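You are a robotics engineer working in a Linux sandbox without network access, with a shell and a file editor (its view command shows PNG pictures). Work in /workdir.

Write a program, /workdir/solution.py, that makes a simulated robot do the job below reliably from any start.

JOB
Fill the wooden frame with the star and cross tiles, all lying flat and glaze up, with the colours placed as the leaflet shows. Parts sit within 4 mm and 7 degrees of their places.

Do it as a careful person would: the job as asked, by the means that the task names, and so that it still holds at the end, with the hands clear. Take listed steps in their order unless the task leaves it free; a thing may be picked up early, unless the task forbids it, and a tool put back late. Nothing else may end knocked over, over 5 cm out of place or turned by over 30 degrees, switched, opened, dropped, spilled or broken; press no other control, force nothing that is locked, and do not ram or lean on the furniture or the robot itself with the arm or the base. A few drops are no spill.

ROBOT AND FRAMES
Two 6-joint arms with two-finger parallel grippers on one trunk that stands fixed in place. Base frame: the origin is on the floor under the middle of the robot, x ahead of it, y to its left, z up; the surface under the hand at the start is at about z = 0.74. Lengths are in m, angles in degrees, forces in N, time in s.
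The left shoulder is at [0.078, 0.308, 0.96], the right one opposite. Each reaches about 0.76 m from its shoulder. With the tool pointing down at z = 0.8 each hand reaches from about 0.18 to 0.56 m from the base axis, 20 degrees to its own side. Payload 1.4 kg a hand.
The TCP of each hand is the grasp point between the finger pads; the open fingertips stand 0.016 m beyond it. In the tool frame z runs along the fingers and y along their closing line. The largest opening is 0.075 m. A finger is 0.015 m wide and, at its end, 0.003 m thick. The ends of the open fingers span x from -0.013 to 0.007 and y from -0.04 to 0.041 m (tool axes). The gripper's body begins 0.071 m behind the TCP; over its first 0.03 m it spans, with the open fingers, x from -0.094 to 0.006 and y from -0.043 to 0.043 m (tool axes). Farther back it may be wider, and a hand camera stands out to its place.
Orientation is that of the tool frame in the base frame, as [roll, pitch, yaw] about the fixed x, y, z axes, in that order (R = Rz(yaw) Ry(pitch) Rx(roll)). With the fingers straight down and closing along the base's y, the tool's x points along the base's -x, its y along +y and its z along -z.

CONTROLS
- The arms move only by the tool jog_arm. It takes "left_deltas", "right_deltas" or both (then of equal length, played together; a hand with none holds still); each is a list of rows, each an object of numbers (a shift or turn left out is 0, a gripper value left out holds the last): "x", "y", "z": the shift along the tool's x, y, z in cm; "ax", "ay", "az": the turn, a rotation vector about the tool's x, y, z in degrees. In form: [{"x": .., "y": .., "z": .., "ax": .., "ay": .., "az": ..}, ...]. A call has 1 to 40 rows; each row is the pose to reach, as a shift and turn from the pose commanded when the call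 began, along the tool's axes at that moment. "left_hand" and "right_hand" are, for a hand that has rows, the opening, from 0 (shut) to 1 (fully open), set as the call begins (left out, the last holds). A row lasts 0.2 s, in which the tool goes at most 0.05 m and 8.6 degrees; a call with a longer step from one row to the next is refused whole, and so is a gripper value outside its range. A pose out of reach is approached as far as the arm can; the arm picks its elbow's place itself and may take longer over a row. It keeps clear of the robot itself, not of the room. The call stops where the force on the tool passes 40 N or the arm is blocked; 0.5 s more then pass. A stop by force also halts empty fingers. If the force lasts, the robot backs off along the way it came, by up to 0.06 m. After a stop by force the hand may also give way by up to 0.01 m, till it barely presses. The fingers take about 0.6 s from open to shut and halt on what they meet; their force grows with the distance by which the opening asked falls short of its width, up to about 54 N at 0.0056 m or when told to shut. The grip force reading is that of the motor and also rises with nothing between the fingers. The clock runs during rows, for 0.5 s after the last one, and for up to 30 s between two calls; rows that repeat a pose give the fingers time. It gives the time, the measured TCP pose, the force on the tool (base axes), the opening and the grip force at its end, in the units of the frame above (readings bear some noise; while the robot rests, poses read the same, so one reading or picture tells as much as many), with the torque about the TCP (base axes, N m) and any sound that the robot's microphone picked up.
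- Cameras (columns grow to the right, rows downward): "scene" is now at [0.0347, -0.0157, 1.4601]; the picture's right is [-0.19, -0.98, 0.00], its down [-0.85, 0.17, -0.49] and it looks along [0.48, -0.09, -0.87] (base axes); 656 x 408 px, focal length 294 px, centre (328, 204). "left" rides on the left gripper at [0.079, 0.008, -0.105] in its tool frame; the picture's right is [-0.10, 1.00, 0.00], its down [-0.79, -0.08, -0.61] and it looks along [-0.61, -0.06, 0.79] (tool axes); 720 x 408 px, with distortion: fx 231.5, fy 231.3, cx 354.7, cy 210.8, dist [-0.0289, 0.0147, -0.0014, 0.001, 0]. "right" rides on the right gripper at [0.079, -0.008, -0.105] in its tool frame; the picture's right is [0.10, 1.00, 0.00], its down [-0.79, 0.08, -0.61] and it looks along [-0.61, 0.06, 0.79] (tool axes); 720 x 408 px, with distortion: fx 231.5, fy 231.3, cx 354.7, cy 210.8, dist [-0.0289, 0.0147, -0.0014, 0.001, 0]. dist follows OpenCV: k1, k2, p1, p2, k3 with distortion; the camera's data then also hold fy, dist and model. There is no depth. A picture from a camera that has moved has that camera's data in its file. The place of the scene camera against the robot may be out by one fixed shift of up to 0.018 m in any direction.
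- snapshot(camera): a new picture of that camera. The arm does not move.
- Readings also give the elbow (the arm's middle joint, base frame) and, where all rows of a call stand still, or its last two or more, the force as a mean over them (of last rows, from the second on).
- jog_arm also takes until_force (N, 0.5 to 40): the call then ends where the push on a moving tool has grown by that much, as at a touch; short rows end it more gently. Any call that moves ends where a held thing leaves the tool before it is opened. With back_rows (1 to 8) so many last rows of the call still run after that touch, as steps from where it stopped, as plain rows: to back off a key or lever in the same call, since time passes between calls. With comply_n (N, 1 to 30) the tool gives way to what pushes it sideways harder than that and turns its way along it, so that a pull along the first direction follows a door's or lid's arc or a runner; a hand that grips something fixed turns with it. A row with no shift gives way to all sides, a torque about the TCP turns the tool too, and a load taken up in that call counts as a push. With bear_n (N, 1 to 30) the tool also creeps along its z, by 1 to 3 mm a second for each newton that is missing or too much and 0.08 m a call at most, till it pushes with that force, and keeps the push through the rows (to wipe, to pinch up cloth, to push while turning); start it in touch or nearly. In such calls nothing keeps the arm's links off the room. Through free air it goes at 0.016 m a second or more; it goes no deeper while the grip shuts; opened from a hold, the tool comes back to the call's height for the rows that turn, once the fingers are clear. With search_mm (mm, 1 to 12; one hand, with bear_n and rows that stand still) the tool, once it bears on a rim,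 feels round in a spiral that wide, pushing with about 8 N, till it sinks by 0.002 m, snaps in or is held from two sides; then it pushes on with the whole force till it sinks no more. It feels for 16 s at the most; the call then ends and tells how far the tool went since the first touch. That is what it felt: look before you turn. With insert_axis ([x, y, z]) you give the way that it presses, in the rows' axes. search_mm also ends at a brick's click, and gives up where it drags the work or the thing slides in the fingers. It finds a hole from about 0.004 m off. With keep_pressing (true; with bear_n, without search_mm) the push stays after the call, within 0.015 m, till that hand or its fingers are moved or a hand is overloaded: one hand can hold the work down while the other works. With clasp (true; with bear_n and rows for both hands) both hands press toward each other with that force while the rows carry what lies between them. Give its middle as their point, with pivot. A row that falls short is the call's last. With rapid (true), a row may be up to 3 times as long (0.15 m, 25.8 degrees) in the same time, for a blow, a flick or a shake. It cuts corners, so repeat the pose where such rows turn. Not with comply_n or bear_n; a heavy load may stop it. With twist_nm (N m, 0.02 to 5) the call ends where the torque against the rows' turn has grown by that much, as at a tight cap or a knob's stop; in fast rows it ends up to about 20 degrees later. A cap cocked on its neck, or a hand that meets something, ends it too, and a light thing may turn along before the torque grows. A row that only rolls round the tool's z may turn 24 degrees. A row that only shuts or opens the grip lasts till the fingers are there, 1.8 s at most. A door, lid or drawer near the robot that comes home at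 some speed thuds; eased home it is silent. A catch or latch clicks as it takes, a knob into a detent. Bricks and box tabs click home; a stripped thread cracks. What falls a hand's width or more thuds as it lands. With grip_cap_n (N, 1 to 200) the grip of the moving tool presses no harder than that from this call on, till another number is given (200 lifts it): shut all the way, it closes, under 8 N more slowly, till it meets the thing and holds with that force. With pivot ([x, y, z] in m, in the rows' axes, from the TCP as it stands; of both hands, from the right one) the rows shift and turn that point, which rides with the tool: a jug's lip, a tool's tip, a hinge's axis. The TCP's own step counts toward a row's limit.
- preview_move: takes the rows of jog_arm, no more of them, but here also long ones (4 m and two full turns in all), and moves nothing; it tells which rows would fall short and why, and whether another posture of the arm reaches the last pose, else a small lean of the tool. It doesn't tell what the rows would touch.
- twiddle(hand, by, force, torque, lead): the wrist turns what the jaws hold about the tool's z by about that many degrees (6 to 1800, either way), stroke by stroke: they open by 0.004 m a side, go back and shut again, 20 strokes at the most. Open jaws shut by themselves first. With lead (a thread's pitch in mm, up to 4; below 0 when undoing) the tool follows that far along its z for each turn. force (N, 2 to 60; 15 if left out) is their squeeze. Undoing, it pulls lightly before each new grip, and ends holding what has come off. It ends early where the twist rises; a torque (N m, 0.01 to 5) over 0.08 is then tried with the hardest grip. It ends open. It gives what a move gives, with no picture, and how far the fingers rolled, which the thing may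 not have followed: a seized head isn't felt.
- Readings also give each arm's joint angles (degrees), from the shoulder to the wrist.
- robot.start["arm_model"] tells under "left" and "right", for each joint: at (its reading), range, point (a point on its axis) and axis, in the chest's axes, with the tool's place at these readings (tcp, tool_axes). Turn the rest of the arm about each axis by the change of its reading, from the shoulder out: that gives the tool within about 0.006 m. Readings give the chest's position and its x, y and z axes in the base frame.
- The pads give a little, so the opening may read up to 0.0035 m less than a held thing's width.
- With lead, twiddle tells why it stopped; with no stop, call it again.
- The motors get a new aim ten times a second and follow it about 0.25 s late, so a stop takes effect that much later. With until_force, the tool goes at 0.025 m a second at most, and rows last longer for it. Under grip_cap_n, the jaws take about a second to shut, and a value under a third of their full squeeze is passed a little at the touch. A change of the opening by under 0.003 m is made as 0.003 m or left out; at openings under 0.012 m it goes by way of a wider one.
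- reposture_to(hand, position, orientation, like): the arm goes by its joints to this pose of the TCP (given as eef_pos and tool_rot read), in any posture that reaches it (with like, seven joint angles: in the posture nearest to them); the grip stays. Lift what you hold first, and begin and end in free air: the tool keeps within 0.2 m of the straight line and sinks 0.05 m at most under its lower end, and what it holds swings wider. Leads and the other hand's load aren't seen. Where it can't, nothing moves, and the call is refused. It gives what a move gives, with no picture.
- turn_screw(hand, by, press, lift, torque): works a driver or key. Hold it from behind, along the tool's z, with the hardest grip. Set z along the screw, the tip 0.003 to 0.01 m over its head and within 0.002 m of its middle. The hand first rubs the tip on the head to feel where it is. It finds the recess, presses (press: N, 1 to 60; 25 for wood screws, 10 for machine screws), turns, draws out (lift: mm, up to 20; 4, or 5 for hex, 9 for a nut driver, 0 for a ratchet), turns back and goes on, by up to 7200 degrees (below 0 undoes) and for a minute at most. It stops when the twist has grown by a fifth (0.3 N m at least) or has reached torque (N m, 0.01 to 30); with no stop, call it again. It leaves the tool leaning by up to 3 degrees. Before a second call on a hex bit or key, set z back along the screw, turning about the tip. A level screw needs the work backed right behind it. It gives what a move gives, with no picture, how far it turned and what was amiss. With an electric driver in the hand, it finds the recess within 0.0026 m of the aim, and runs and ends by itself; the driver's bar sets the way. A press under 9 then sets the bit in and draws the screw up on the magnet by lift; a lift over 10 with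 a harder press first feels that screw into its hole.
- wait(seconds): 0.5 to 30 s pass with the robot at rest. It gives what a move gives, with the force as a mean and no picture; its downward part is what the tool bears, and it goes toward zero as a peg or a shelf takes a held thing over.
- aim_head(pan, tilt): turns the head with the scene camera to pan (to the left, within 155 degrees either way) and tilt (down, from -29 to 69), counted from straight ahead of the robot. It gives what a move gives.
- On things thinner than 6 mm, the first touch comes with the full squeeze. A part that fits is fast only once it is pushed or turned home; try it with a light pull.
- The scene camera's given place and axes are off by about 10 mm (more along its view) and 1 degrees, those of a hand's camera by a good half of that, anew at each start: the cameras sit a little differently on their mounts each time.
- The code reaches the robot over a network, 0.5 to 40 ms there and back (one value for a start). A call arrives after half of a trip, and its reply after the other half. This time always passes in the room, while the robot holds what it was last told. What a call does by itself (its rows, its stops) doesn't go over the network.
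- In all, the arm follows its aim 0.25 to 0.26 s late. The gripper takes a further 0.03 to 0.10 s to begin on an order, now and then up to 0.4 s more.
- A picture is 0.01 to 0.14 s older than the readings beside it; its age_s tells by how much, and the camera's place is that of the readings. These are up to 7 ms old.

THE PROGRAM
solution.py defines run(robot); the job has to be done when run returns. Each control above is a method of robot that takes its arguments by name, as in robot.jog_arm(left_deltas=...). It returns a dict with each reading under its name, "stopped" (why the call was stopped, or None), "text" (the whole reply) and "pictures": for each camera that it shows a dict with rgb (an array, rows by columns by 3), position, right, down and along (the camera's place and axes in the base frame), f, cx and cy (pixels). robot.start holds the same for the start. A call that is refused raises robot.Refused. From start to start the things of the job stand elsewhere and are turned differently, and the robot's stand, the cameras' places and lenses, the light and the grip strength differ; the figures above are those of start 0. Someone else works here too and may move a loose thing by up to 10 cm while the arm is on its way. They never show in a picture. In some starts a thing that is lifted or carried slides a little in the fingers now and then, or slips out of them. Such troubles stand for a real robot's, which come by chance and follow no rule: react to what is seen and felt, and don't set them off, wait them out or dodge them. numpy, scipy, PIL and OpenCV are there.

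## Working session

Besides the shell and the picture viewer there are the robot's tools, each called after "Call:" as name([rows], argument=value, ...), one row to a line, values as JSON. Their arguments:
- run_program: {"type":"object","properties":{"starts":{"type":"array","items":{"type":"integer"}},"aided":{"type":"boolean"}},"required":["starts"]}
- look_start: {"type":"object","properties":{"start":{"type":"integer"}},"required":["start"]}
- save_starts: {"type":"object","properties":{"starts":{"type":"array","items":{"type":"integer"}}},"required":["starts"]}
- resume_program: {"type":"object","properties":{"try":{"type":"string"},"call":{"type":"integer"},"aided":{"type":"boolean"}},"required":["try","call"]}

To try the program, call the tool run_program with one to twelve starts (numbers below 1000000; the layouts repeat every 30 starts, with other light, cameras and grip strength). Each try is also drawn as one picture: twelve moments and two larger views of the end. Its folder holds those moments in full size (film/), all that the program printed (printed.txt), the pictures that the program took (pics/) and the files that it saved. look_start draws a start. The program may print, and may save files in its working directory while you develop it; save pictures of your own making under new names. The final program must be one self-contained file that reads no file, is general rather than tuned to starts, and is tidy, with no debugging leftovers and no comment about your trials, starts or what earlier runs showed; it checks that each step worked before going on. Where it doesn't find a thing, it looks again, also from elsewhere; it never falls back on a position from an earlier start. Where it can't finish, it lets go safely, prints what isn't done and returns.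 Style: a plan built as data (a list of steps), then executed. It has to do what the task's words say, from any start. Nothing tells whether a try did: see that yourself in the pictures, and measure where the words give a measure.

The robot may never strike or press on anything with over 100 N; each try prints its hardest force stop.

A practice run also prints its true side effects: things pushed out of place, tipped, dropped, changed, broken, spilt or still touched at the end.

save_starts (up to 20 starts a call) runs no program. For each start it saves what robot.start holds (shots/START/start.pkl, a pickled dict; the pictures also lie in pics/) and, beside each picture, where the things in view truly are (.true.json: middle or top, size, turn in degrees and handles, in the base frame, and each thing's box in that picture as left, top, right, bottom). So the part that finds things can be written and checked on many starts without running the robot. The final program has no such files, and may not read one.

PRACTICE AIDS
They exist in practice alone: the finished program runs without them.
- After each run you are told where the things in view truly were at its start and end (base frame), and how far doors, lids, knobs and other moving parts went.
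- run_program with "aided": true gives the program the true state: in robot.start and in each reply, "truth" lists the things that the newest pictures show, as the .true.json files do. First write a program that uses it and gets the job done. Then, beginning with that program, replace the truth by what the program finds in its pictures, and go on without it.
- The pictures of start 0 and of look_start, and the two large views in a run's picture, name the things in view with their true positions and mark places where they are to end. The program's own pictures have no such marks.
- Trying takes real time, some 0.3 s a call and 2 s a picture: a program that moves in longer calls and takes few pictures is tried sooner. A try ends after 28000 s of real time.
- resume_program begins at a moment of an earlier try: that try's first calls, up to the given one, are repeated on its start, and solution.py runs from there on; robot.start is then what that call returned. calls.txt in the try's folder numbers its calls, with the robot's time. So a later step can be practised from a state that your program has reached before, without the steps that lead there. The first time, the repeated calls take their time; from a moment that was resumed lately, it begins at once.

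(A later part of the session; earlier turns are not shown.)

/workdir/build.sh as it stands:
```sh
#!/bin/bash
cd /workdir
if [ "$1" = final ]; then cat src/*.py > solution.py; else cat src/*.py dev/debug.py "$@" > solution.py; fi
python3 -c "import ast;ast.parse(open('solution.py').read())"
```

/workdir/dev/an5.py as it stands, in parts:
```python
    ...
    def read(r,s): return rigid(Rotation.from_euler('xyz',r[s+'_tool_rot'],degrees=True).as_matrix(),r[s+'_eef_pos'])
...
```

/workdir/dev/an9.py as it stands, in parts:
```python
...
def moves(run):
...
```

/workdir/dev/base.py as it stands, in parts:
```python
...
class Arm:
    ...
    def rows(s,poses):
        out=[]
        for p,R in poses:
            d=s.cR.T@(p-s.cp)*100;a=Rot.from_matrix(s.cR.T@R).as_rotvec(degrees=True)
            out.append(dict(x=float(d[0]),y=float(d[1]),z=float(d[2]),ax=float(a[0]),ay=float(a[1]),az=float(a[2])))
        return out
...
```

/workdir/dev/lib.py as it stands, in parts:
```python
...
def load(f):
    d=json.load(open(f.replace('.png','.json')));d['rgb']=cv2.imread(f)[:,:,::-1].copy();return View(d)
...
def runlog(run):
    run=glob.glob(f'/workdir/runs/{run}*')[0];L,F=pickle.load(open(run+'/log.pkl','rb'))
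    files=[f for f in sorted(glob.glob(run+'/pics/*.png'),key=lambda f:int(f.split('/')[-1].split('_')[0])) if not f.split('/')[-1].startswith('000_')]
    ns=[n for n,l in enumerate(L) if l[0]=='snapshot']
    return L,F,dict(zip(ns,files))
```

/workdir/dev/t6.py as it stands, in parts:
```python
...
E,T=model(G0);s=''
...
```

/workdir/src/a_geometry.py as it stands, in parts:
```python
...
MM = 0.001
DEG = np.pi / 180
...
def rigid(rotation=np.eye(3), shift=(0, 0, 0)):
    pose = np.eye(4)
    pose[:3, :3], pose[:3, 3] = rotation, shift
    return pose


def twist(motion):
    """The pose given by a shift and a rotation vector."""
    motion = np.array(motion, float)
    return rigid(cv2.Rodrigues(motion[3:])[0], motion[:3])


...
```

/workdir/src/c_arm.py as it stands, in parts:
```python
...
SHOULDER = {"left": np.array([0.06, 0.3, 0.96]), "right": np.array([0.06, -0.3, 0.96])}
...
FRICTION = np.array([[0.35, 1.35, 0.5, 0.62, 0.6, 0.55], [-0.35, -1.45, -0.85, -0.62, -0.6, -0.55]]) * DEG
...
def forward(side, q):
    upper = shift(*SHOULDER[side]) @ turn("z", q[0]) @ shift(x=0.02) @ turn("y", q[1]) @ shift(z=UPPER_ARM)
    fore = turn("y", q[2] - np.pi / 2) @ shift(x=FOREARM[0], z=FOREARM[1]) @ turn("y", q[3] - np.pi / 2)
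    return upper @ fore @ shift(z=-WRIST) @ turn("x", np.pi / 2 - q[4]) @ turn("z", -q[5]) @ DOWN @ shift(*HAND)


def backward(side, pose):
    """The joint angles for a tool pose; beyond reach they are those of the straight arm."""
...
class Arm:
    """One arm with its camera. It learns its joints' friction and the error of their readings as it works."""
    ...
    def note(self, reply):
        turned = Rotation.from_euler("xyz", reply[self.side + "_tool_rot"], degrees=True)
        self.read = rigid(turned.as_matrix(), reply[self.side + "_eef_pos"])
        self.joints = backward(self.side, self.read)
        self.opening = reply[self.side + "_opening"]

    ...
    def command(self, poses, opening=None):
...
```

```bash
cd /workdir; cat dev/debug.py dev/n.sh dev/ov.py dev/an9.py dev/an11.py dev/x3.py dev/lib.py; ls runs; ls runs/014*
```

```text
# ======== development hooks (not part of the final program)
import time as _time, pickle as _pickle, functools as _ft, os as _os, traceback as _tb
np.set_printoptions(precision=1,suppress=True,linewidth=220,floatmode='fixed')
_notes=open('notes.txt','w');_LOG=[];_FITS=[];_N=[0];_last={}
def say(*a): print(*a,file=_notes,flush=True)
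def six(m): return np.asarray(m)/np.repeat([MM,DEG],3)
def pl(p): return '(%.0f %.0f %.1f %.1f)'%(p[0,3]*1e3,p[1,3]*1e3,p[2,3]*1e3,heading(p)/DEG)
class _Rec:
    def __init__(s,robot): s.robot=robot;s.start=robot.start;s.Refused=robot.Refused;_LOG.append(('start',{},{k:v for k,v in dict(robot.start).items() if k!='pictures'}))
    def __getattr__(s,name):
        def call(**kw):
            _N[0]+=1
            try: r=getattr(s.robot,name)(**kw)
            except s.Refused as e: say(_N[0],'!!! REFUSED',name,e);_LOG.append(('refused',kw,{}));raise
            d=dict(r)
            if 'pictures' in d: d['pictures']={c:{k:v for k,v in p.items() if k!='rgb'} for c,p in d['pictures'].items()}
            _LOG.append((name,kw,d));_last.update(d)
            if d.get('stopped') or 'out of reach' in d.get('text',''): say(_N[0],'!!!',d.get('stopped'),[l for l in d['text'].split('\n') if 'reach' in l])
            extra=[l for l in d.get('text','').split('\n') if any(w in l for w in('sound','heard','thud','click','slip','left the','microphone'))]
            if extra: say(_N[0],'!!! text',extra)
            return r
        return call
def _hook(cls,name,after=None,before=None):
    f=getattr(cls,name,None)
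    if f is None: return
    @_ft.wraps(f)
    def g(s,*a,**k):
        c=before(s,*a,**k) if before else None
        try: r=f(s,*a,**k)
        except Trouble as e:
            if not getattr(e,'said',0):
                say(_N[0],'TROUBLE in',name,e,'sc %.2f'%_last['bf'].score if 'bf' in _last else '');e.said=1
                if 'bf' in _last: _keep('bad',_last['bf'])
            raise
        if after: after(s,r,c,*a,**k)
        return r
    setattr(cls,name,g)
_fit=fit
def fit(view,edges,*a,**k): r=_fit(view,edges,*a,**k);r.edges=edges;r.view=view;_last['all']=_last.get('all',[])[-60:]+[r];return r
_bf=best_fit
def best_fit(*a,**k): _last['bf']=_bf(*a,**k);return _last['bf']
def _keep(kind,f,**more):
    arm=_last.get('arm');_FITS.append(dict(n=_last.get('shot'),kind=kind,pose=f.pose,score=f.score,edges=f.edges.astype(np.float16),**more,**(dict(side=arm.side,op=arm.opening,cam=arm.camera,tool=arm.tool) if arm else {})))
def _find(pose): return min(_last['all'],key=lambda f:abs(f.pose-pose).max())
def _pic(s,r,c): _last['arm']=s;_last['shot']=_N[0]
_hook(Arm,'picture',_pic)
def _fol(s,r,c,path,*a,**k):
    if VERBOSE: say(_N[0],'   move',s.side[0],'dq',(path[-1]-c)/DEG,'err',np.array2string((s.joints-path[-1])/DEG,precision=2),'op %.1f'%(s.opening*1e3))
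VERBOSE=False
_hook(Arm,'follow',_fol,lambda s,*a,**k:s.joints.copy())
_hook(Arm,'calibrate',lambda s,r,c:say(_N[0],'CALIBRATE',s.side,r,six(untwist(inv(s.given)@s.camera)),'sc %.2f'%_last['bf'].score))
def _acc(s,r,c,view,found): _last['fit']=found
_hook(Arm,'accept',_acc)
def _sc(): return 'sc %.2f seen %.2f'%(_last['fit'].score,_last['fit'].seen)
def _frame(s,r,c,arm,*a,**k):
    t='';_keep('frame',_last['fit'],laid=[(t.kind,t.colour,t.pose) for t in s.laid])
    if _last.get('slot') is not None and s.held:
        off=inv(arm.frame@_last['slot'])@arm.tool@s.held.pose;t='OFF %s miss %.1f'%(six(untwist(off)),sideways(off,s.held.kind)*1e3)
    say(_N[0],' frame',pl(arm.frame),_sc(),'dq',arm.error/DEG,t)
_hook(Job,'see_frame',_frame)
def _tile(s,r,c,arm,view,tile,*a,**k):
    t='';_keep('tile',_last['fit'],tile=(tile.kind,tile.colour))
    if _last.get('grasp') is not None: t='OFF %s'%six(untwist(inv(tile.pose)@arm.tool@inv(_last['grasp'].pose)))
    say(_N[0],' tile',pl(tile.pose),_sc(),'dq',arm.error/DEG,t)
_hook(Job,'see_tile',_tile)
def _held(s,r,c,arm,*a,**k):
    f=_find(inv(arm.camera)@s.held.pose);_keep('held',f,tile=(s.held.kind,s.held.colour))
    say(_N[0],' held',six(untwist(_last['grasp'].pose@s.held.pose)),'sc %.2f seen %.2f op %.1f'%(f.score,f.seen,arm.opening*1e3),'SLID' if f is _last['bf'] else '')
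_hook(Job,'see_held',_held)
def _pick(s,tile,grasp,*a,**k):
    _last['grasp']=grasp;_last['slot']=None
    say(_N[0],'PICK',grasp.side,tile.kind,tile.colour,pl(tile.pose),'tilt %.0f w %.0f op %.0f cost %.1f'%(grasp.tilt/DEG,grasp.width*1e3,grasp.opening*1e3,grasp.cost),'q',(backward(grasp.side,tile.pose@grasp.pose)/DEG).round().astype(int))
_hook(Job,'pick',None,_pick)
def _ins(s,arm,slot,*a,**k): _last['slot']=slot;say(_N[0],'INSERT',pl(slot),'q',(backward(arm.side,arm.frame@slot@inv(s.held.pose))/DEG).round().astype(int))
_hook(Job,'insert',None,_ins)
def _mea(s,r,c,arm,view,tile,*a,**k):
    if r is None: return say(_N[0],'MEASURE',tile.kind,'none')
    f=_find(inv(view.pose)@arm.frame@tile.pose@r);_keep('laid',f,tile=(tile.kind,tile.colour),slot=tile.pose)
    say(_N[0],'MEASURE',tile.kind,pl(tile.pose),six(untwist(r)),'sc %.2f seen %.2f'%(f.score,f.seen))
_hook(Job,'measure',_mea)
_hook(Job,'spot',lambda s,r,c,*a,**k:say(_N[0],' spot',len(s.tiles),' '.join(t.kind[0]+t.colour[0]+pl(t.pose) for t in s.tiles)))
_hook(Job,'set_down',None,lambda s,arm,rest,*a,**k:say(_N[0],'SET DOWN',pl(rest)))
_hook(Job,'survey',lambda s,r,c,*a,**k:say(_N[0],'SURVEY',pl(r.frame)))
_hook(Job,'direct_route',lambda s,r,c,*a,**k:say(_N[0],'ROUTE %.1f'%r[0]))
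_hook(Job,'detour',lambda s,r,c,*a,**k:say(_N[0],'DETOUR %.1f'%r[0]))
for _n in ('travel','approach','pull_frame','find_tiles','recover','lay','get_ready','press','inspect'): _hook(Job,_n)
_wp=work_place
def work_place(*a): r=_wp(*a);say(_N[0],'WORK PLACE',pl(r));return r
_run=run
def run(robot):
    t=_time.time()
    try: _run(_Rec(robot))
    except Exception: say(_tb.format_exc());raise
    finally:
        say('END real time %.0f'%(_time.time()-t),'clock',_last.get('clock'),'calls',_N[0]);_pickle.dump((_LOG,_FITS),open('log.pkl','wb'))
#!/bin/bash
# n.sh run [from to]: compact notes
f=$(ls -d /workdir/runs/$1*|head -1)/notes.txt
if [ -z "$2" ]; then grep -v '^[0-9]*  ' $f; else awk -v a=$2 -v b=$3 '$1>=a&&$1<=b' $f | sed 's/ dq \[[^]]*\]//; s/  */ /g; s/\[ /[/g' | cut -c1-${4:-170}; fi
# ov.py run cols scale box|auto|all|tile n...
exec(open('/workdir/dev/lib.py').read())
L,F,P=runlog(sys.argv[1]);ims=[];mode=sys.argv[4]
COL={'frame':(0,0,255),'tile':(255,0,255),'held':(255,0,255),'laid':(0,255,255),'bad':(255,255,0)}
for n in map(int,sys.argv[5:]):
    n=min(k for k in P if k>=n);v=load(P[n]);v.image=255*(v.image/255)**.8
    items=[(f['edges'].astype(float),f['pose'],COL[f['kind']]) for f in F if f['n']==n]
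    if mode=='tile' and items:
        f=[f for f in F if f['n']==n];f=([x for x in f if x['kind']!='frame'] or f)[0];c=v.project(f['pose'][None,:3,3])[0];box=np.maximum(np.r_[c-[95,80],c+[95,70]],0)
    else: box=None if mode=='all' or (not items and mode in('auto','tile')) else 'auto' if mode=='auto' else tuple(map(int,mode.split(',')))
    ims.append(label(overlay(v,items,float(sys.argv[3]),box,'scene' not in P[n]),str(n)))
sheet(ims,'/workdir/dev/a.png',int(sys.argv[2]))
exec(open('/workdir/dev/lib.py').read())
def moves(run):
    L,F,P=runlog(run);aim={};cur={};out=[]
    def rd(d,s): return rigid(Rotation.from_euler('xyz',d[s+'_tool_rot'],degrees=True).as_matrix(),d[s+'_eef_pos'])
    for n,(name,kw,d) in enumerate(L):
        if name=='reposture_to': aim[kw['hand']]=rigid(Rotation.from_euler('xyz',kw['orientation'],degrees=True).as_matrix(),kw['position'])
        if name=='jog_arm':
            s='left' if 'left_deltas' in kw else 'right';rows=[aim[s]@twist(np.array([r[k] for k in('x','y','z','ax','ay','az')])/np.repeat([100,1/DEG],3)) for r in kw[s+'_deltas']]
            out.append(dict(n=n,s=s,q0=cur[s],a0=backward(s,aim[s]),rows=np.array([backward(s,r) for r in rows]),q1=backward(s,rd(d,s)),f=d[s+'_ft_force'],J=d[s+'_joint angles'],w=np.r_[d.get(s+'_mean force',d[s+'_ft_force']),d[s+'_ft_torque']],t=d['clock'],op=d[s+'_opening']));aim[s]=rows[-1]
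            if d.get('stopped'): aim[s]=rd(d,s)
        for s in SHOULDER:
            if s+'_eef_pos' in d: cur[s]=backward(s,rd(d,s))
    return out
if __name__=='__main__':
  np.set_printoptions(precision=2,floatmode='fixed',sign=' ')
  for m in moves(sys.argv[1]):
    if int(sys.argv[2])<=m['n']<=int(sys.argv[3]):
        print(m['n'],len(m['rows']),' | '.join('%5.2f>%5.2f %5.2f'%((m['rows'][-1]-m['q0'])[j]/DEG,(m['rows'][-1]-m['q1'])[j]/DEG,(m['q1']-m['q0'])[j]/DEG) for j in range(5)),np.round(m['f']).astype(int))
__name__='x';exec(open('/workdir/dev/an9.py').read())
M=[m for m in moves(sys.argv[1]) if len(m['rows'])>2 and abs(m['rows'][-1]-m['rows'][-2]).max()<1e-6]
W,H=900,130;im=np.full((H*6,W*2,3),255,np.uint8)
for c,s in enumerate(('left','right')):
    X=[]
    for m in M:
        if m['s']!=s: continue
        T=forward(s,m['q1']);J=np.array([np.r_[(forward(s,m['q1']+1e-5*e)[:3,3]-T[:3,3]),Rotation.from_matrix(forward(s,m['q1']+1e-5*e)[:3,:3]@T[:3,:3].T).as_rotvec()]/1e-5 for e in np.eye(6)])
        X.append(np.r_[m['n'],-J@m['w'],(m['rows'][-1]-m['q1'])/DEG])
    X=np.array(X);d=np.diff(X,axis=0)
    for j in range(6):
        k=np.polyfit(d[:,1+j],d[:,7+j],1)[0];r=X[:,7+j]-k*X[:,1+j];print(s,j,'deg/Nm %.2f'%k,'res sd %.2f diff sd %.2f lag sd %.2f'%(r.std(),np.diff(r).std(),X[:,7+j].std()))
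        cv2.line(im,(c*W,H*j+H//2),(c*W+W,H*j+H//2),(200,200,200))
        for y,col in ((X[:,7+j],(200,200,0)),(r,(0,0,255))):
            cv2.polylines(im,[np.c_[c*W+np.arange(len(X))*(W-20)/len(X),H*j+H/2-20*y].astype(np.int32)],False,col,1,cv2.LINE_AA)
    for i in range(0,len(X),6): cv2.putText(im,str(int(X[i,0])),(int(c*W+i*(W-20)/len(X)),10),0,.35,(0,0,0))
cv2.imwrite('dev/a.png',im)


def _run(robot):
    job = Job(robot)
    for step, arguments in PLAN:
        for job.setbacks in range(2):
            try:
                step(job, *arguments)
                break
            except Trouble as trouble:
                print(f"{step.__name__}{arguments}: {trouble}")
                job.recover()
        else:
            return
import json,glob,pickle,sys,os,time
def src(*names):
    return '\n'.join(open('/workdir/src/'+f).read() for f in sorted(os.listdir('/workdir/src')) if f.endswith('.py') and (not names or f[0] in names))
exec(src(*os.environ.get('PARTS','')))
np.set_printoptions(precision=2,suppress=True,linewidth=200)
def load(f):
    d=json.load(open(f.replace('.png','.json')));d['rgb']=cv2.imread(f)[:,:,::-1].copy();return View(d)
def overlay(v,items,sc=2,box=None,flip=True):
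    im=cv2.resize(v.image[:,:,::-1].astype(np.uint8),None,fx=sc,fy=sc,interpolation=cv2.INTER_CUBIC);allp=[]
    for edges,pose,col in items:
        px=v.project(apply(pose,edges[:,:3]));ok=v.shows(px[None])[0];allp.append(px)
        for p,o in zip(px,ok):
            cv2.circle(im,tuple(((p+.5)*sc*16-8).astype(int).tolist()),int(6*sc) if o else 6,col if o else (128,128,128),-1,cv2.LINE_AA,4)
    if isinstance(box,str):
        a=np.vstack(allp);box=np.r_[np.maximum(a.min(0)-20,0),a.max(0)+20]
    if box is not None:
        b=(np.array(box)*sc).astype(int);im=im[b[1]:b[3],b[0]:b[2]]
    return im[::-1,::-1].copy() if flip else im
def label(im,t): cv2.putText(im,t,(4,16),0,.5,(0,0,0),3);cv2.putText(im,t,(4,16),0,.5,(0,255,255),1);return im
def sheet(ims,f,cols=2):
    h=max(i.shape[0] for i in ims);w=max(i.shape[1] for i in ims)
    ims=[np.pad(i,((0,h-i.shape[0]),(0,w-i.shape[1]),(0,0))) for i in ims]
    while len(ims)%cols: ims.append(np.zeros_like(ims[0]))
    cv2.imwrite(f,np.vstack([np.hstack(ims[i:i+cols]) for i in range(0,len(ims),cols)]))
def runlog(run):
    run=glob.glob(f'/workdir/runs/{run}*')[0];L,F=pickle.load(open(run+'/log.pkl','rb'))
    files=[f for f in sorted(glob.glob(run+'/pics/*.png'),key=lambda f:int(f.split('/')[-1].split('_')[0])) if not f.split('/')[-1].startswith('000_')]
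    ns=[n for n,l in enumerate(L) if l[0]=='snapshot']
    return L,F,dict(zip(ns,files))
002_start1
004_start4
005_start15
005_start4
006_start29
007_start4
008_start1
009_start1
010_start1
011_start23
012_start23
013_start1
014_start1
calls.txt
film
film.png
log.pkl
notes.txt
pics
printed.txt
solution.py
```

```bash
cd /workdir; python3 dev/an9.py 014 236 303 | cut -c1-150; python3 - <<'E'
import pickle
L,F=pickle.load(open('/workdir/runs/014_start1/log.pkl','rb'))
print(L[259][0],L[259][2]['text'][:1800])
E
```

```text
237 11 28.41>-0.13 28.54 |  1.90> 0.91  0.99 |  3.46> 0.17  3.29 | -4.29> 0.28 -4.57 |  1.87> 0.66  1.22 [-2  1  0]
239 4 -0.26>-0.10 -0.17 |  4.51> 1.57  2.95 |  4.86> 0.69  4.17 | -8.07>-0.83 -7.24 | -0.54>-0.31 -0.23 [ 1  0  0]
241 4  0.06> 0.06  0.00 |  2.59> 1.48  1.10 | -0.06> 0.09 -0.15 |  0.72> 0.40  0.32 |  0.99> 0.72  0.27 [-2  0  1]
244 4 -0.73>-0.30 -0.43 |  3.15> 0.76  2.39 |  0.12> 0.80 -0.68 | -2.05>-1.41 -0.64 | -1.63>-0.68 -0.94 [-1  1  1]
246 3  0.06>-0.15  0.21 | -1.48>-1.46 -0.02 |  0.14> 0.91 -0.77 |  0.63>-0.04  0.67 | -0.63>-0.55 -0.08 [-1  0 -1]
248 5  0.06> 0.04  0.02 | -0.20>-0.12 -0.09 |  0.31> 0.99 -0.68 | -0.29>-1.05  0.76 |  0.15> 0.14  0.01 [-2  0 -1]
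250 1  0.04>-0.04  0.08 | -4.21>-2.76 -1.45 | -2.46>-0.18 -2.28 |  5.35> 2.01  3.34 |  0.15> 0.08  0.07 [ 0  0  0]
251 12 -36.18>-0.51 -35.67 |  1.05> 0.70  0.35 | -8.69> 0.06 -8.75 | 10.09> 0.51  9.58 | -2.83>-0.42 -2.41 [-1  2 -1]
253 3  0.52>-0.20  0.72 |  1.81> 1.17  0.64 |  2.74> 1.29  1.45 | -4.24>-0.72 -3.52 |  2.26> 1.23  1.02 [ 0  0  1]
255 4 -0.00>-0.01  0.00 |  2.11> 0.76  1.34 |  0.04> 0.36 -0.31 |  0.81> 0.31  0.50 |  2.76> 1.32  1.45 [-3  2  0]
257 4 -0.41>-0.31 -0.09 |  2.16> 0.83  1.33 |  0.39> 1.82 -1.43 | -1.96>-1.95 -0.02 | -0.68>-0.25 -0.43 [-2  2  2]
259 3 -0.51>-0.45 -0.06 | -1.88>-1.80 -0.07 |  0.04> 1.79 -1.75 |  1.72>-0.51  2.24 | -0.64>-0.20 -0.44 [ 0  0 -1]
261 3 -0.60>-0.52 -0.09 | -4.18>-2.68 -1.50 |  6.38> 2.59  3.79 | -4.84>-1.29 -3.54 |  0.95> 0.81  0.14 [ 2 -2 -1]
263 3 -0.65>-0.62 -0.03 | -2.45>-2.57  0.12 |  0.00> 1.41 -1.40 |  1.13>-0.03  1.16 | -0.42>-0.08 -0.34 [ 1  1 -1]
265 3 -0.59>-0.56 -0.03 | -3.88>-3.19 -0.69 |  4.96> 3.25  1.71 | -3.61>-1.82 -1.79 |  1.19> 1.01  0.18 [ 2 -3 -1]
267 3  0.01>-0.27  0.29 | -0.43>-0.60  0.17 |  0.25> 1.35 -1.10 |  1.19>-0.20  1.39 |  1.88> 1.16  0.72 [-2  2 -2]
269 3 -0.02>-0.01 -0.01 |  1.55> 0.21  1.34 |  0.13> 0.93 -0.79 |  0.92>-0.03  0.95 |  1.34> 1.14  0.20 [-1  2 -1]
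271 4 -0.42>-0.24 -0.17 | -2.98>-1.85 -1.14 |  5.32> 2.72  2.60 | -5.66>-2.26 -3.40 | -0.75>-0.31 -0.44 [ 2 -2  2]
273 3  0.01>-0.05  0.06 | -2.41>-2.34 -0.07 |  0.12> 1.17 -1.06 |  1.58>-0.13  1.71 |  1.14> 0.94  0.20 [ 0  0 -1]
275 3 -0.47>-0.34 -0.12 | -0.33>-0.53  0.20 | -0.03> 1.86 -1.89 |  0.99>-0.28  1.27 | -0.71>-0.24 -0.47 [-1  0  0]
277 4 -0.57>-0.50 -0.07 | -4.03>-3.26 -0.77 |  6.89> 3.35  3.54 | -5.10>-1.79 -3.31 | -0.42>-0.02 -0.40 [ 2 -2 -1]
279 3 -0.01>-0.22  0.20 | -2.98>-2.88 -0.10 |  0.22> 1.04 -0.82 |  1.24> 0.00  1.23 |  1.80> 1.32  0.48 [ 0  0 -2]
281 3 -0.02>-0.13  0.11 | -0.64>-0.64 -0.01 |  0.28> 0.45 -0.17 |  0.87> 0.31  0.56 |  1.73> 1.14  0.60 [-1  2 -1]
283 4  0.00> 0.01 -0.01 |  2.22> 0.32  1.90 |  0.11> 1.63 -1.52 | -1.51>-1.52  0.01 |  1.12> 1.11  0.01 [-3  2  1]
285 3  0.35> 0.31  0.04 | -2.53>-2.39 -0.15 |  0.14> 0.92 -0.78 |  1.66>-0.23  1.89 |  1.50> 1.21  0.28 [-1  1 -2]
287 4  0.56> 0.42  0.14 | -3.83>-1.99 -1.84 |  6.08> 1.96  4.12 | -6.42>-2.02 -4.40 |  1.70> 1.28  0.41 [ 1 -1  2]
289 4 -0.05> 0.06 -0.11 |  2.25> 1.24  1.00 |  0.04> 1.63 -1.59 | -1.92>-2.78  0.86 | -0.47>-0.12 -0.36 [-3  3  5]
291 3  0.00>-0.07  0.07 | -2.48>-2.27 -0.22 |  0.24> 0.41 -0.17 |  1.50>-0.06  1.56 | -0.32>-0.05 -0.27 [ 0  0 -2]
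293 4  0.34> 0.29  0.04 |  2.10> 0.41  1.69 |  0.18> 2.59 -2.41 | -2.15>-2.42  0.27 |  1.49> 1.26  0.23 [-2  2  3]
294 13 35.73> 0.23 35.49 | -4.51> 0.62 -5.13 | 11.76> 2.04  9.72 | -7.39>-1.36 -6.03 |  3.08> 0.82  2.26 [ 0  0  0]
296 6 -0.30>-0.12 -0.17 |  3.07> 1.22  1.86 |  4.19> 1.36  2.83 | -5.82>-0.98 -4.83 | -0.63>-0.38 -0.25 [ 0  0  0]
297 5 -0.02>-0.06  0.04 | -0.59>-0.50 -0.09 |  0.19> 0.17  0.01 | -0.34>-0.24 -0.11 |  0.32> 0.19  0.13 [ 0 -1  0]
298 2 -0.02>-0.02  0.01 | -6.23>-1.76 -4.47 | -3.81> 0.79 -4.60 |  7.93> 1.71  6.23 |  0.32> 0.29  0.03 [ 0  0  0]
299 12 24.46> 0.24 24.22 |  0.50> 1.61 -1.11 | -0.11>-0.94  0.83 | -0.93> 0.84 -1.77 | -5.24>-0.76 -4.48 [-2 -2 -1]
301 4  0.68> 0.61  0.06 |  5.15> 1.28  3.86 |  4.52> 0.40  4.12 | -7.82>-0.28 -7.54 | -1.11>-0.69 -0.42 [ 1 -1  2]
303 5 -0.02> 0.14 -0.17 | -0.57>-0.54 -0.03 |  0.17> 0.25 -0.08 | -0.27>-0.23 -0.04 |  0.31> 0.16  0.15 [ 2  1 -1]
jog_arm clock: 291.7
left_eef_pos: [0.3709, -0.004, 0.8125]
left_tool_rot: [177.7, 1.8, 147.9]
left_ft_force: [0.4, -0.2, -0.6]
left_mean force: [-0.91, 0.54, -1.15]
left_ft_torque: [-0.02, 0.03, 0.01]
left_opening: 0.0532
left_grasp_force: 48.1
left_joint angles: [44.1, 52.4, 0.0, 66.7, 59.6, 92.6, 12.0]
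left_elbow: [0.225, 0.14, 1.1209]
right_eef_pos: [0.267, -0.4663, 0.9514]
right_tool_rot: [178.7, 2.4, 157.1]
right_ft_force: [-0.8, 0.9, -1.3]
right_mean force: [-0.8, 0.51, -0.57]
right_ft_torque: [-0.01, 0.02, -0.01]
right_opening: 0.0748
right_grasp_force: 0.0
right_joint angles: [-37.5, 6.4, 0.0, 104.0, 67.6, 88.2, -14.6]
right_elbow: [0.099, -0.33, 1.2221]
left joints allow a turn about the tool's z of: [130.0, -100.0]
chest position: [-0.0, 0.0, 0.96]
chest axes: [[1.0, 0.0, 0.0], [0.0, 1.0, 0.0], [0.0, 0.0, 1.0]]
head pan, tilt: [0.1, 62.0]
```

```bash
cd /workdir; dev/n.sh 014 236 305 150
```

```text
236 frame (335 -7 775.0 -8.7) sc 0.68 seen 0.82 
236 MEASURE star (32 64 0.0 0.0) [-0.3 -0.0 -0.2 0.6 0.5 0.4] sc 0.86 seen 1.00
236 ROUTE 0.6
236 PICK left star white (476 236 762.5 3.0) tilt 5 w 55 op 75 cost 0.1 q [-9 49 83 43 91 10]
238 spot 15 sw(476 239 761.2 4.3) sy(393 331 761.7 35.3) sw(489 417 763.6 9.8) sb(402 423 763.0 16.6) sb(391 241 762.6 40.4) ht(459 -419 753.2 174.4) 
240 tile (477 239 761.7 4.1) sc 0.83 seen 1.00 OFF [4.2 -0.4 20.9 -0.5 -1.1 0.3]
242 tile (476 238 761.7 4.4) sc 0.79 seen 1.00 OFF [0.5 0.6 13.4 -0.9 0.3 0.1]
243 tile (476 238 761.7 4.7) sc 0.80 seen 1.00 OFF [0.5 0.6 13.4 -1.1 0.3 -0.1]
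245 tile (476 238 762.0 4.5) sc 0.79 seen 1.00 OFF [-0.3 -0.3 -1.7 -0.4 1.3 0.5]
247 tile (477 238 762.2 4.8) sc 0.80 seen 1.00 OFF [1.1 -0.6 1.2 -0.6 1.1 0.2]
249 held [1.7 -0.6 -4.1 -0.6 -1.7 0.0] sc 0.81 seen 0.72 op 53.2 
250 INSERT (32 0 0.0 0.0) q [-45 52 74 51 89 -13]
252 held [1.7 -0.6 -4.0 -0.7 -1.7 0.0] sc 0.62 seen 0.72 op 53.2 
252 frame (335 -6 775.0 -8.7) sc 0.63 seen 0.64 OFF [0.7 3.6 40.0 1.6 -0.5 -0.4] miss 4.2
254 held [1.6 -0.6 -3.9 -0.7 -1.5 -0.2] sc 0.56 seen 0.72 op 53.2 
254 frame (336 -5 775.0 -8.9) sc 0.65 seen 0.62 OFF [6.4 2.2 28.8 0.5 -1.1 0.4] miss 7.3
256 held [1.4 -0.7 -3.8 -0.6 -1.4 -0.5] sc 0.64 seen 0.72 op 53.2 
256 frame (336 -5 775.0 -9.0) sc 0.65 seen 0.62 OFF [0.3 0.6 20.6 0.3 0.9 -0.1] miss 0.8
258 held [1.4 -0.7 -3.7 -0.7 -1.4 -0.6] sc 0.62 seen 0.72 op 53.2 
258 frame (335 -5 775.0 -9.0) sc 0.65 seen 0.61 OFF [3.8 -1.1 16.1 0.4 0.9 -0.2] miss 3.9
260 held [1.2 -0.8 -3.6 -0.7 -1.3 -0.6] sc 0.62 seen 0.72 op 53.2 
260 frame (335 -5 775.0 -9.0) sc 0.66 seen 0.62 OFF [4.8 -0.5 23.5 0.9 1.1 0.2] miss 4.6
262 held [1.1 -0.6 -3.5 -0.7 -1.0 -0.7] sc 0.62 seen 0.73 op 53.4 
262 frame (335 -5 775.0 -9.1) sc 0.65 seen 0.62 OFF [3.1 0.8 18.4 0.3 0.5 0.2] miss 3.2
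264 held [1.0 -0.7 -3.4 -0.4 -0.8 -0.6] sc 0.55 seen 0.73 op 53.2 
264 frame (335 -5 775.0 -9.2) sc 0.66 seen 0.61 OFF [5.5 -0.7 23.6 0.7 0.4 0.5] miss 5.8
266 held [0.9 -0.8 -3.4 -0.2 -0.9 -0.3] sc 0.58 seen 0.73 op 53.2 
266 frame (335 -5 775.0 -9.4) sc 0.64 seen 0.61 OFF [5.2 -0.4 21.4 0.6 -0.4 0.3] miss 5.5
268 held [0.8 -0.7 -3.3 -0.0 -1.0 -0.3] sc 0.60 seen 0.73 op 53.2 
268 frame (336 -5 775.0 -9.1) sc 0.65 seen 0.62 OFF [4.2 -1.7 25.8 0.4 0.2 0.0] miss 4.5
270 held [0.8 -0.5 -3.2 -0.4 -1.0 -0.7] sc 0.65 seen 0.72 op 53.2 
270 frame (336 -5 775.0 -9.1) sc 0.65 seen 0.62 OFF [1.2 -0.3 19.7 0.6 1.4 -0.4] miss 1.1
272 held [0.8 -0.5 -3.1 -0.3 -0.6 -0.9] sc 0.57 seen 0.72 op 53.2 
272 frame (335 -6 775.0 -9.0) sc 0.65 seen 0.61 OFF [3.6 -1.7 16.5 -0.3 0.4 -0.1] miss 4.0
274 held [0.7 -0.5 -3.0 -0.2 -0.5 -0.6] sc 0.63 seen 0.72 op 53.2 
274 frame (335 -5 775.0 -9.1) sc 0.64 seen 0.62 OFF [2.5 -1.6 21.4 0.2 0.9 0.7] miss 3.1
276 held [0.7 -0.5 -2.9 0.0 -0.4 -0.3] sc 0.56 seen 0.72 op 53.2 
276 frame (334 -6 775.0 -9.1) sc 0.66 seen 0.61 OFF [7.3 -3.1 28.1 0.3 0.6 0.5] miss 8.0
278 held [0.7 -0.5 -2.9 0.1 0.1 -0.6] sc 0.58 seen 0.72 op 53.2 
278 frame (335 -6 775.0 -9.3) sc 0.64 seen 0.61 OFF [4.4 0.1 18.6 0.6 0.3 0.2] miss 4.4
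280 held [0.5 -0.6 -2.8 0.0 -0.3 -0.4] sc 0.61 seen 0.73 op 53.2 
280 frame (335 -5 775.0 -9.1) sc 0.65 seen 0.61 OFF [3.3 -0.2 23.2 0.5 0.4 0.2] miss 3.4
282 held [0.4 -0.6 -2.7 0.3 -0.7 -0.1] sc 0.61 seen 0.73 op 53.2 
282 frame (336 -5 775.0 -9.1) sc 0.64 seen 0.62 OFF [1.4 -1.0 24.6 0.5 0.5 0.4] miss 1.8
284 held [0.2 -0.6 -2.6 0.6 -1.0 -0.1] sc 0.62 seen 0.73 op 53.2 
284 frame (336 -5 775.0 -9.0) sc 0.63 seen 0.61 OFF [4.0 -2.3 17.0 0.9 0.5 -0.3] miss 4.5
286 held [0.2 -0.6 -2.5 0.9 -1.2 0.0] sc 0.63 seen 0.73 op 53.2 
286 frame (336 -5 775.0 -8.9) sc 0.64 seen 0.62 OFF [0.8 -1.2 21.1 1.5 1.2 -0.0] miss 0.9
288 held [0.1 -0.6 -2.5 0.9 -1.1 0.4] sc 0.56 seen 0.72 op 53.2 
288 frame (336 -5 775.0 -8.9) sc 0.63 seen 0.61 OFF [1.0 -1.8 17.6 0.1 0.0 0.2] miss 2.1
290 held [0.1 -0.5 -2.3 1.1 -1.1 0.4] sc 0.58 seen 0.72 op 53.2 
290 frame (336 -5 775.0 -9.0) sc 0.64 seen 0.61 OFF [3.3 -2.8 17.7 0.5 -0.0 0.3] miss 4.4
292 held [-0.1 -0.4 -2.3 0.9 -1.0 0.3] sc 0.65 seen 0.72 op 53.2 
292 frame (336 -5 775.0 -9.1) sc 0.62 seen 0.62 OFF [-0.7 1.2 19.2 1.3 0.9 0.1] miss 1.8
293 TROUBLE in insert the tile does not go into its slot sc 0.62
293 SET DOWN (477 238 762.2 4.8)
295 held [0.0 -0.3 -2.3 0.9 -0.8 0.2] sc 0.76 seen 0.72 op 53.2 
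298 ROUTE 0.9
298 PICK left star white (489 417 763.6 9.8) tilt 10 w 55 op 75 cost 0.1 q [16 49 82 39 87 -16]
300 spot 15 sw(487 419 763.3 10.8) sb(398 424 761.4 16.4) ct(574 281 757.8 17.1) sy(393 331 761.7 35.3) sb(391 241 762.6 40.4) ht(459 -419 753.2 174.4
302 TROUBLE in see_tile the tile is not where it was sc 0.35
```

```bash
cd /workdir; cat > dev/an12.py <<'E'
exec(open('/workdir/dev/lib.py').read())
def rd(d,s): return rigid(Rotation.from_euler('xyz',d[s+'_tool_rot'],degrees=True).as_matrix(),d[s+'_eef_pos'])
def sim(run,H):
    L,F,P=runlog(run);aim={};cur={};out=[]
    for n,(name,kw,d) in enumerate(L):
        if name=='reposture_to': aim[kw['hand']]=rigid(Rotation.from_euler('xyz',kw['orientation'],degrees=True).as_matrix(),kw['position'])
        if name=='jog_arm':
            s='left' if 'left_deltas' in kw else 'right';rows=kw[s+'_deltas'];m=np.array([rows[-1][k] for k in('x','y','z','ax','ay','az')])/np.repeat([100,1/DEG],3)
            A=aim[s];R=A[:3,:3] if H==0 else cur[s][:3,:3]
            R2=R if H!=2 else A[:3,:3]
            new=rigid(cv2.Rodrigues(R2@m[3:])[0]@A[:3,:3],A[:3,3]+R@m[:3]);aim[s]=new
            q0,q1=backward(s,cur[s]),backward(s,rd(d,s))
            if len(rows)>2 and rows[-1]==rows[-2] or len(rows)>2 and abs(np.array(list(rows[-1].values()))-list(rows[-2].values())).max()<1e-6: out.append((n,s=='left',*((backward(s,new)-q1)/DEG),*((q1-q0)/DEG)))
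            if d.get('stopped'): aim[s]=rd(d,s)
        for s in SHOULDER:
            if s+'_eef_pos' in d: cur[s]=rd(d,s)
    return np.array(out)
for run in sys.argv[1:]:
  for H in (0,1,2):
    X=sim(run,H)
    for side in (1,0):
        Y=X[X[:,1]==side];t=''
        for j in range(6):
            for sg in (1,-1):
                k=Y[:,8+j]*sg>0.3
                t+=' %5.2f±%.2f'%(Y[k,2+j].mean(),Y[k,2+j].std()) if k.sum()>2 else ' '*11
        print(run,H,side,t)
E
python3 dev/an12.py 014 013 012
```

```text
014 0 1   0.26±0.25 -0.17±0.29  1.01±0.55 -1.04±1.56  1.29±1.32  0.56±1.05  0.03±0.74 -0.80±0.80  1.03±0.29 -0.30±0.37  0.95±0.20  0.06±0.45
014 0 0   0.67±0.93 -0.23±0.20  1.13±0.32 -0.28±0.80  0.63±1.12 -0.58±0.60  0.49±1.49 -0.15±2.08 -0.71±2.76 -0.43±0.27  0.60±0.90 -0.57±0.15
014 1 1   1.28±0.36  0.59±0.47  2.84±0.97  0.42±1.52 -0.67±1.80 -1.35±1.17  0.56±0.85 -0.43±1.12  1.72±0.44  0.28±0.54  2.21±0.51  1.06±0.57
014 1 0   0.17±1.12 -0.10±0.34  0.91±2.05 -0.37±2.44  1.82±2.55 -0.26±2.11 -0.65±1.92 -1.32±2.98 -0.79±2.69 -0.32±1.25  0.34±1.12 -1.07±0.46
014 2 1   1.10±0.33  0.56±0.44  2.62±0.88  0.29±1.59 -0.43±1.93 -0.99±1.09  0.20±0.79 -0.75±1.21  1.10±0.30 -0.19±0.39  2.00±0.34  0.90±0.56
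014 2 0   0.35±0.80 -0.58±0.23  1.24±0.86  0.20±1.57  0.91±1.35  0.33±1.26 -0.55±1.61 -0.66±2.38 -0.74±2.77 -0.45±0.28  0.26±0.80 -0.83±0.19
013 0 1                                   -1.39±0.23                                  -0.50±0.20                                            
013 0 0   0.32±0.54 -0.14±0.08  1.07±0.22 -0.67±1.02  0.57±0.51 -0.43±0.57  0.27±0.57 -0.33±1.69  0.02±1.43 -0.51±0.12  0.59±0.69 -0.59±0.13
013 1 1                                   -0.82±0.29                                  -0.81±0.17                                            
013 1 0  -0.40±0.71 -0.10±0.21  2.10±0.84  0.07±1.11 -0.90±1.14 -2.62±1.40  1.82±1.12  1.38±1.89 -0.90±1.47 -1.04±1.01  0.33±0.80 -0.66±0.47
013 2 1                                   -0.95±0.27                                  -0.99±0.13                                            
013 2 0   0.02±0.48 -0.09±0.12  1.48±0.48 -0.27±1.02 -0.17±1.03 -1.49±0.85  0.82±0.77  0.36±1.62 -0.01±1.44 -0.52±0.13  0.37±0.64 -0.72±0.22
012 0 1                                                                                                                                     
012 0 0                         1.42±0.24                       -0.72±0.51  0.60±0.15 -0.74±0.37                                            
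012 1 1                                                                                                                                     
012 1 0                        -2.11±0.17                        7.19±0.53 -3.32±0.21 -4.70±0.38                                            
012 2 1                                                                                                                                     
012 2 0                        -1.63±0.18                        6.30±0.53 -2.47±0.22 -3.83±0.38                                            
```

```bash
cd /workdir; cat > dev/an13.py <<'E'
__name__='x';exec(open('/workdir/dev/an9.py').read())
np.set_printoptions(precision=2,floatmode='fixed',sign=' ')
for m in moves(sys.argv[1]):
    if int(sys.argv[2])<=m['n']<=int(sys.argv[3]):
        s=m['s'];T=forward(s,m['q1']);J=np.array([np.r_[(forward(s,m['q1']+1e-5*e)[:3,3]-T[:3,3]),Rotation.from_matrix(forward(s,m['q1']+1e-5*e)[:3,:3]@T[:3,:3].T).as_rotvec()]/1e-5 for e in np.eye(6)])
        A=forward(s,m['rows'][-1]);c,sn=np.cos(m['q1'][0]),np.sin(m['q1'][0]);d=(A[:3,3]-T[:3,3])*1e3
        print(m['n'],'%.1f'%m['t'],'lag',(m['rows'][-1]-m['q1'])[1:4]/DEG,'dq',(m['q1']-m['q0'])[1:4]/DEG,'tau',(-J@m['w'])[1:4],'rad/z %.1f %.1f'%(c*d[0]+sn*d[1],d[2]),np.array(m['J'])[[1,3,4]]-m['q1'][1:4]/DEG)
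E
python3 dev/an13.py 014 237 303
```

```text
237 275.2 lag [ 0.91  0.17  0.28] dq [ 0.99  3.29 -4.57] tau [-0.41 -0.89 -0.65] rad/z -4.1 -6.9 [-0.06  0.01 -0.08]
239 277.2 lag [ 1.57  0.69 -0.83] dq [ 2.95  4.17 -7.24] tau [ 0.28  0.15 -0.03] rad/z -5.6 -13.5 [ 0.09 -0.16  0.06]
241 278.6 lag [ 1.48  0.09  0.40] dq [ 1.10 -0.15  0.32] tau [-0.37 -0.80 -0.56] rad/z -6.8 -10.3 [ 0.09 -0.01  0.04]
244 280.0 lag [ 0.76  0.80 -1.41] dq [ 2.39 -0.68 -0.64] tau [-0.26 -0.78 -0.64] rad/z -1.7 -8.5 [-0.00 -0.03 -0.01]
246 281.2 lag [-1.46  0.91 -0.04] dq [-0.02 -0.77  0.67] tau [-0.44 -0.53 -0.29] rad/z -0.6 7.1 [-0.09  0.15 -0.08]
248 282.8 lag [-0.12  0.99 -1.05] dq [-0.09 -0.68  0.76] tau [-0.70 -0.99 -0.59] rad/z -1.3 -3.1 [-0.10  0.12 -0.04]
250 283.6 lag [-2.76 -0.18  2.01] dq [-1.45 -2.28  3.34] tau [-0.11  0.03  0.09] rad/z 0.0 21.0 [ 0.05 -0.10  0.02]
251 286.5 lag [ 0.70  0.06  0.51] dq [ 0.35 -8.75  9.58] tau [-0.62 -0.90 -0.55] rad/z -4.0 -4.8 [-0.10  0.05 -0.06]
253 287.7 lag [ 1.17  1.29 -0.72] dq [ 0.64  1.45 -3.52] tau [-0.17 -0.16 -0.08] rad/z -7.1 -13.4 [ 0.06 -0.10  0.06]
255 289.1 lag [ 0.76  0.36  0.31] dq [ 1.34 -0.31  0.50] tau [-0.63 -0.95 -0.61] rad/z -5.5 -6.3 [-0.09  0.11 -0.04]
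257 290.5 lag [ 0.83  1.82 -1.95] dq [ 1.33 -1.43 -0.02] tau [ 0.32 -0.61 -0.84] rad/z -4.3 -13.7 [-0.02 -0.06  0.07]
259 291.7 lag [-1.80  1.79 -0.51] dq [-0.07 -1.75  2.24] tau [-0.64 -0.56 -0.21] rad/z -2.9 6.2 [-0.04 -0.02  0.04]
261 292.9 lag [-2.68  2.59 -1.29] dq [-1.50  3.79 -3.54] tau [ 0.01  0.75  0.77] rad/z -2.0 9.1 [ 0.06 -0.11  0.08]
263 294.1 lag [-2.57  1.41 -0.03] dq [ 0.12 -1.40  1.16] tau [-0.66 -0.42 -0.02] rad/z -1.2 13.3 [ 0.04 -0.10  0.02]
265 295.4 lag [-3.19  3.25 -1.82] dq [-0.69  1.71 -1.79] tau [ 0.01  0.74  0.75] rad/z -2.4 10.1 [-0.07  0.08 -0.08]
267 296.6 lag [-0.60  1.35 -0.20] dq [ 0.17 -1.10  1.39] tau [-0.65 -0.73 -0.37] rad/z -5.2 -0.6 [-0.03  0.08 -0.07]
269 297.8 lag [ 0.21  0.93 -0.03] dq [ 1.34 -0.79  0.95] tau [-0.70 -1.12 -0.74] rad/z -5.6 -4.7 [ 0.03 -0.02 -0.02]
271 299.2 lag [-1.85  2.72 -2.26] dq [-1.14  2.60 -3.40] tau [ 1.05  1.16  0.55] rad/z -0.8 2.2 [-0.03 -0.02 -0.02]
273 300.4 lag [-2.34  1.17 -0.13] dq [-0.07 -1.06  1.71] tau [-0.65 -0.37  0.01] rad/z -0.1 12.6 [ 0.04 -0.17  0.07]
275 301.6 lag [-0.53  1.86 -0.28] dq [ 0.20 -1.89  1.27] tau [-0.60 -0.75 -0.43] rad/z -7.8 -3.1 [-0.06  0.02 -0.00]
277 303.0 lag [-3.26  3.35 -1.79] dq [-0.77  3.54 -3.31] tau [-0.14  0.59  0.67] rad/z -3.0 10.2 [ 0.01 -0.02 -0.09]
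279 304.2 lag [-2.88  1.04  0.00] dq [-0.10 -0.82  1.23] tau [-0.48 -0.14  0.17] rad/z 1.2 17.0 [-0.09  0.11 -0.03]
281 305.4 lag [-0.64  0.45  0.31] dq [-0.01 -0.17  0.56] tau [-0.63 -0.64 -0.28] rad/z -2.3 3.2 [ 0.02 -0.02  0.01]
283 306.8 lag [ 0.32  1.63 -1.52] dq [ 1.90 -1.52  0.01] tau [-0.61 -1.09 -0.80] rad/z -3.7 -8.9 [ 0.02 -0.00  0.00]
285 308.0 lag [-2.39  0.92 -0.23] dq [-0.15 -0.78  1.89] tau [-0.76 -0.56 -0.10] rad/z 2.0 13.9 [-0.04 -0.02  0.01]
287 309.4 lag [-1.99  1.96 -2.02] dq [-1.84  4.12 -4.40] tau [ 0.30  0.78  0.61] rad/z 2.6 6.4 [ 0.00 -0.14  0.11]
289 310.8 lag [ 1.24  1.63 -2.78] dq [ 1.00 -1.59  0.86] tau [ 1.05 -0.47 -1.15] rad/z -1.3 -16.3 [-0.00  0.05 -0.05]
291 312.1 lag [-2.27  0.41 -0.06] dq [-0.22 -0.17  1.56] tau [-0.66 -0.42 -0.01] rad/z 3.6 14.8 [ 0.02  0.02 -0.00]
293 313.5 lag [ 0.41  2.59 -2.42] dq [ 1.69 -2.41  0.27] tau [ 0.45 -0.60 -0.90] rad/z -5.7 -13.5 [ 0.03 -0.07  0.03]
294 316.6 lag [ 0.62  2.04 -1.36] dq [-5.13  9.72 -6.03] tau [ 0.03 -0.02 -0.03] rad/z -8.0 -12.3 [ 0.06 -0.09  0.16]
296 318.4 lag [ 1.22  1.36 -0.98] dq [ 1.86  2.83 -4.83] tau [-0.02  0.04  0.05] rad/z -8.3 -13.5 [ 0.00 -0.02 -0.01]
297 319.9 lag [-0.50  0.17 -0.24] dq [-0.09  0.01 -0.11] tau [-0.07  0.04  0.05] rad/z 1.6 2.8 [-0.01 -0.03 -0.00]
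298 320.8 lag [-1.76  0.79  1.71] dq [-4.47 -4.60  6.23] tau [ 0.19  0.19  0.10] rad/z -7.7 9.8 [ 0.06 -0.03  0.07]
299 324.1 lag [ 1.61 -0.94  0.84] dq [-1.11  0.83 -1.77] tau [-0.43 -1.03 -0.77] rad/z -2.0 -7.9 [-0.13  0.14 -0.06]
301 326.1 lag [ 1.28  0.40 -0.28] dq [ 3.86  4.12 -7.54] tau [ 0.13  0.07 -0.03] rad/z -5.4 -10.9 [ 0.01 -0.08  0.08]
303 327.7 lag [-0.54  0.25 -0.23] dq [-0.03 -0.08 -0.04] tau [ 0.22  0.58  0.46] rad/z 1.0 3.0 [-0.07  0.10 -0.08]
```

```bash
cd /workdir; cat > dev/an12.py <<'E'
exec(open('/workdir/dev/lib.py').read())
def rd(d,s): return rigid(Rotation.from_euler('xyz',d[s+'_tool_rot'],degrees=True).as_matrix(),d[s+'_eef_pos'])
LOGS={}
def sim(run,H):
    if run not in LOGS:
        L=runlog(run)[0];LOGS[run]=[(name,kw,d,{s:(rd(d,s),backward(s,rd(d,s))) for s in SHOULDER if s+'_eef_pos' in d}) for name,kw,d in L]
    aim={};cur={};out=[];mine={}
    for n,(name,kw,d,now) in enumerate(LOGS[run]):
        if name=='reposture_to': mine[kw['hand']]=aim[kw['hand']]=rigid(Rotation.from_euler('xyz',kw['orientation'],degrees=True).as_matrix(),kw['position'])
        if name=='jog_arm':
            s='left' if 'left_deltas' in kw else 'right';rows=[np.array([r[k] for k in('x','y','z','ax','ay','az')])/np.repeat([100,1/DEG],3) for r in kw[s+'_deltas']]
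            A=H(aim[s].copy(),cur[s][0]);new=A@twist(rows[-1]);aim[s]=new
            q0,q1=cur[s][1],now[s][1]
            if 2<len(rows)<8 and abs(rows[-1]-rows[-2]).max()<1e-6 and not d.get('stopped') and abs(d[s+'_opening']-.018)>.004:
                out.append((n,s=='left',*((backward(s,new)-q1)/DEG),*((q1-q0)/DEG)))
            if d.get('stopped'): aim[s]=now[s][0]
        cur.update(now)
    return np.array(out)
def score(H,runs=('014','013')):
    X=np.vstack([sim(r,H) for r in runs]);e=[]
    for j in (1,2,3):
        for sg in (1,-1):
            k=X[:,8+j]*sg>0.25;e.append(abs(X[k,2+j]-FRICTION[(1-sg)//2,j]/DEG).mean())
    return np.array(e)
def leash(D,frac=1):
    def H(A,M):
        d=A[:3,3]-M[:3,3];n=norm(d)
        if n>D*MM: A[:3,3]-=d*(1-D*MM/n)*frac
        return A
    return H
if __name__=='__main__':
  for D,fr in ((99,1),(20,1),(15,1),(12,1),(10,1),(8,1),(6,1),(0,.1),(0,.2),(0,-.1)):
    e=score(leash(D,fr));print(D,fr,e,'%.2f'%e.mean())
E
python3 dev/an12.py
```

```text
99 1 [0.41 0.59 0.94 1.31 0.7  0.46] 0.73
20 1 [0.68 1.15 1.54 1.93 1.15 0.74] 1.20
15 1 [0.49 0.84 1.07 0.99 0.63 0.59] 0.77
12 1 [0.4  0.69 0.93 0.78 0.7  0.62] 0.69
10 1 [0.39 0.59 0.88 0.87 0.85 0.64] 0.70
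8 1 [0.4  0.58 0.79 0.97 0.98 0.66] 0.73
6 1 [0.52 0.56 0.83 1.12 1.23 0.77] 0.84
0 0.1 [0.46 0.5  0.79 0.72 0.65 0.48] 0.60
0 0.2 [0.48 0.54 0.83 0.84 0.83 0.57] 0.68
0 -0.1 [18.89 23.36 18.71 15.81 11.72  6.44] 15.82
```

```bash
cd /workdir; sed -n 262,268p runs/014_start1/calls.txt | cut -c1-200; python3 - <<'E'
import sys;sys.argv=['x','014','0','0']
__name__='x';exec(open('/workdir/dev/an9.py').read())
m=[m for m in moves('014') if m['n']==265][0]
open('/workdir/dev/x4.py','w').write('''
AIM=np.array(%r)
def _run(robot):
    Arm.synchronise,sync=(lambda s:None),Arm.synchronise
    arm=Arm(robot,'left');arm.aim=forward('left',AIM);base=arm.joints+np.array([0,-3,-3,6,0,0])*DEG
    def to(q,rest=3):
        arm.command([forward('left',q)]*rest);return (arm.joints-q)/DEG
    def probe(t):
        d=np.array([1,2.5,2.5,-2.5,1.5,1.5])*DEG
        to(base-d);a=to(base+d);b=to(base-d)
        print(t,'centre',np.round((a+b)/2,2).tolist(),'half',np.round((b-a)/2,2).tolist())
    print(robot.preview_move(left_deltas=[{'x':-40,'z':0}])['text'][:600])
    probe('first');probe('again')
    arm.aim=forward('left',base);r=robot.reposture_to(hand='left',position=arm.aim[:3,3].tolist(),orientation=Rotation.from_matrix(arm.aim[:3,:3]).as_euler('xyz',degrees=True).tolist());arm.note(r)
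    print(np.round((arm.joints-base)/DEG,2).tolist())
    probe('synced');probe('again')
'''%m['rows'][-1].tolist())
E
./build.sh dev/x4.py
```

```text
262 293.0 s snapshot
263 294.1 s jog_arm
264 294.2 s snapshot
265 295.4 s jog_arm
266 295.4 s snapshot
267 296.6 s jog_arm
268 296.6 s snapshot
```

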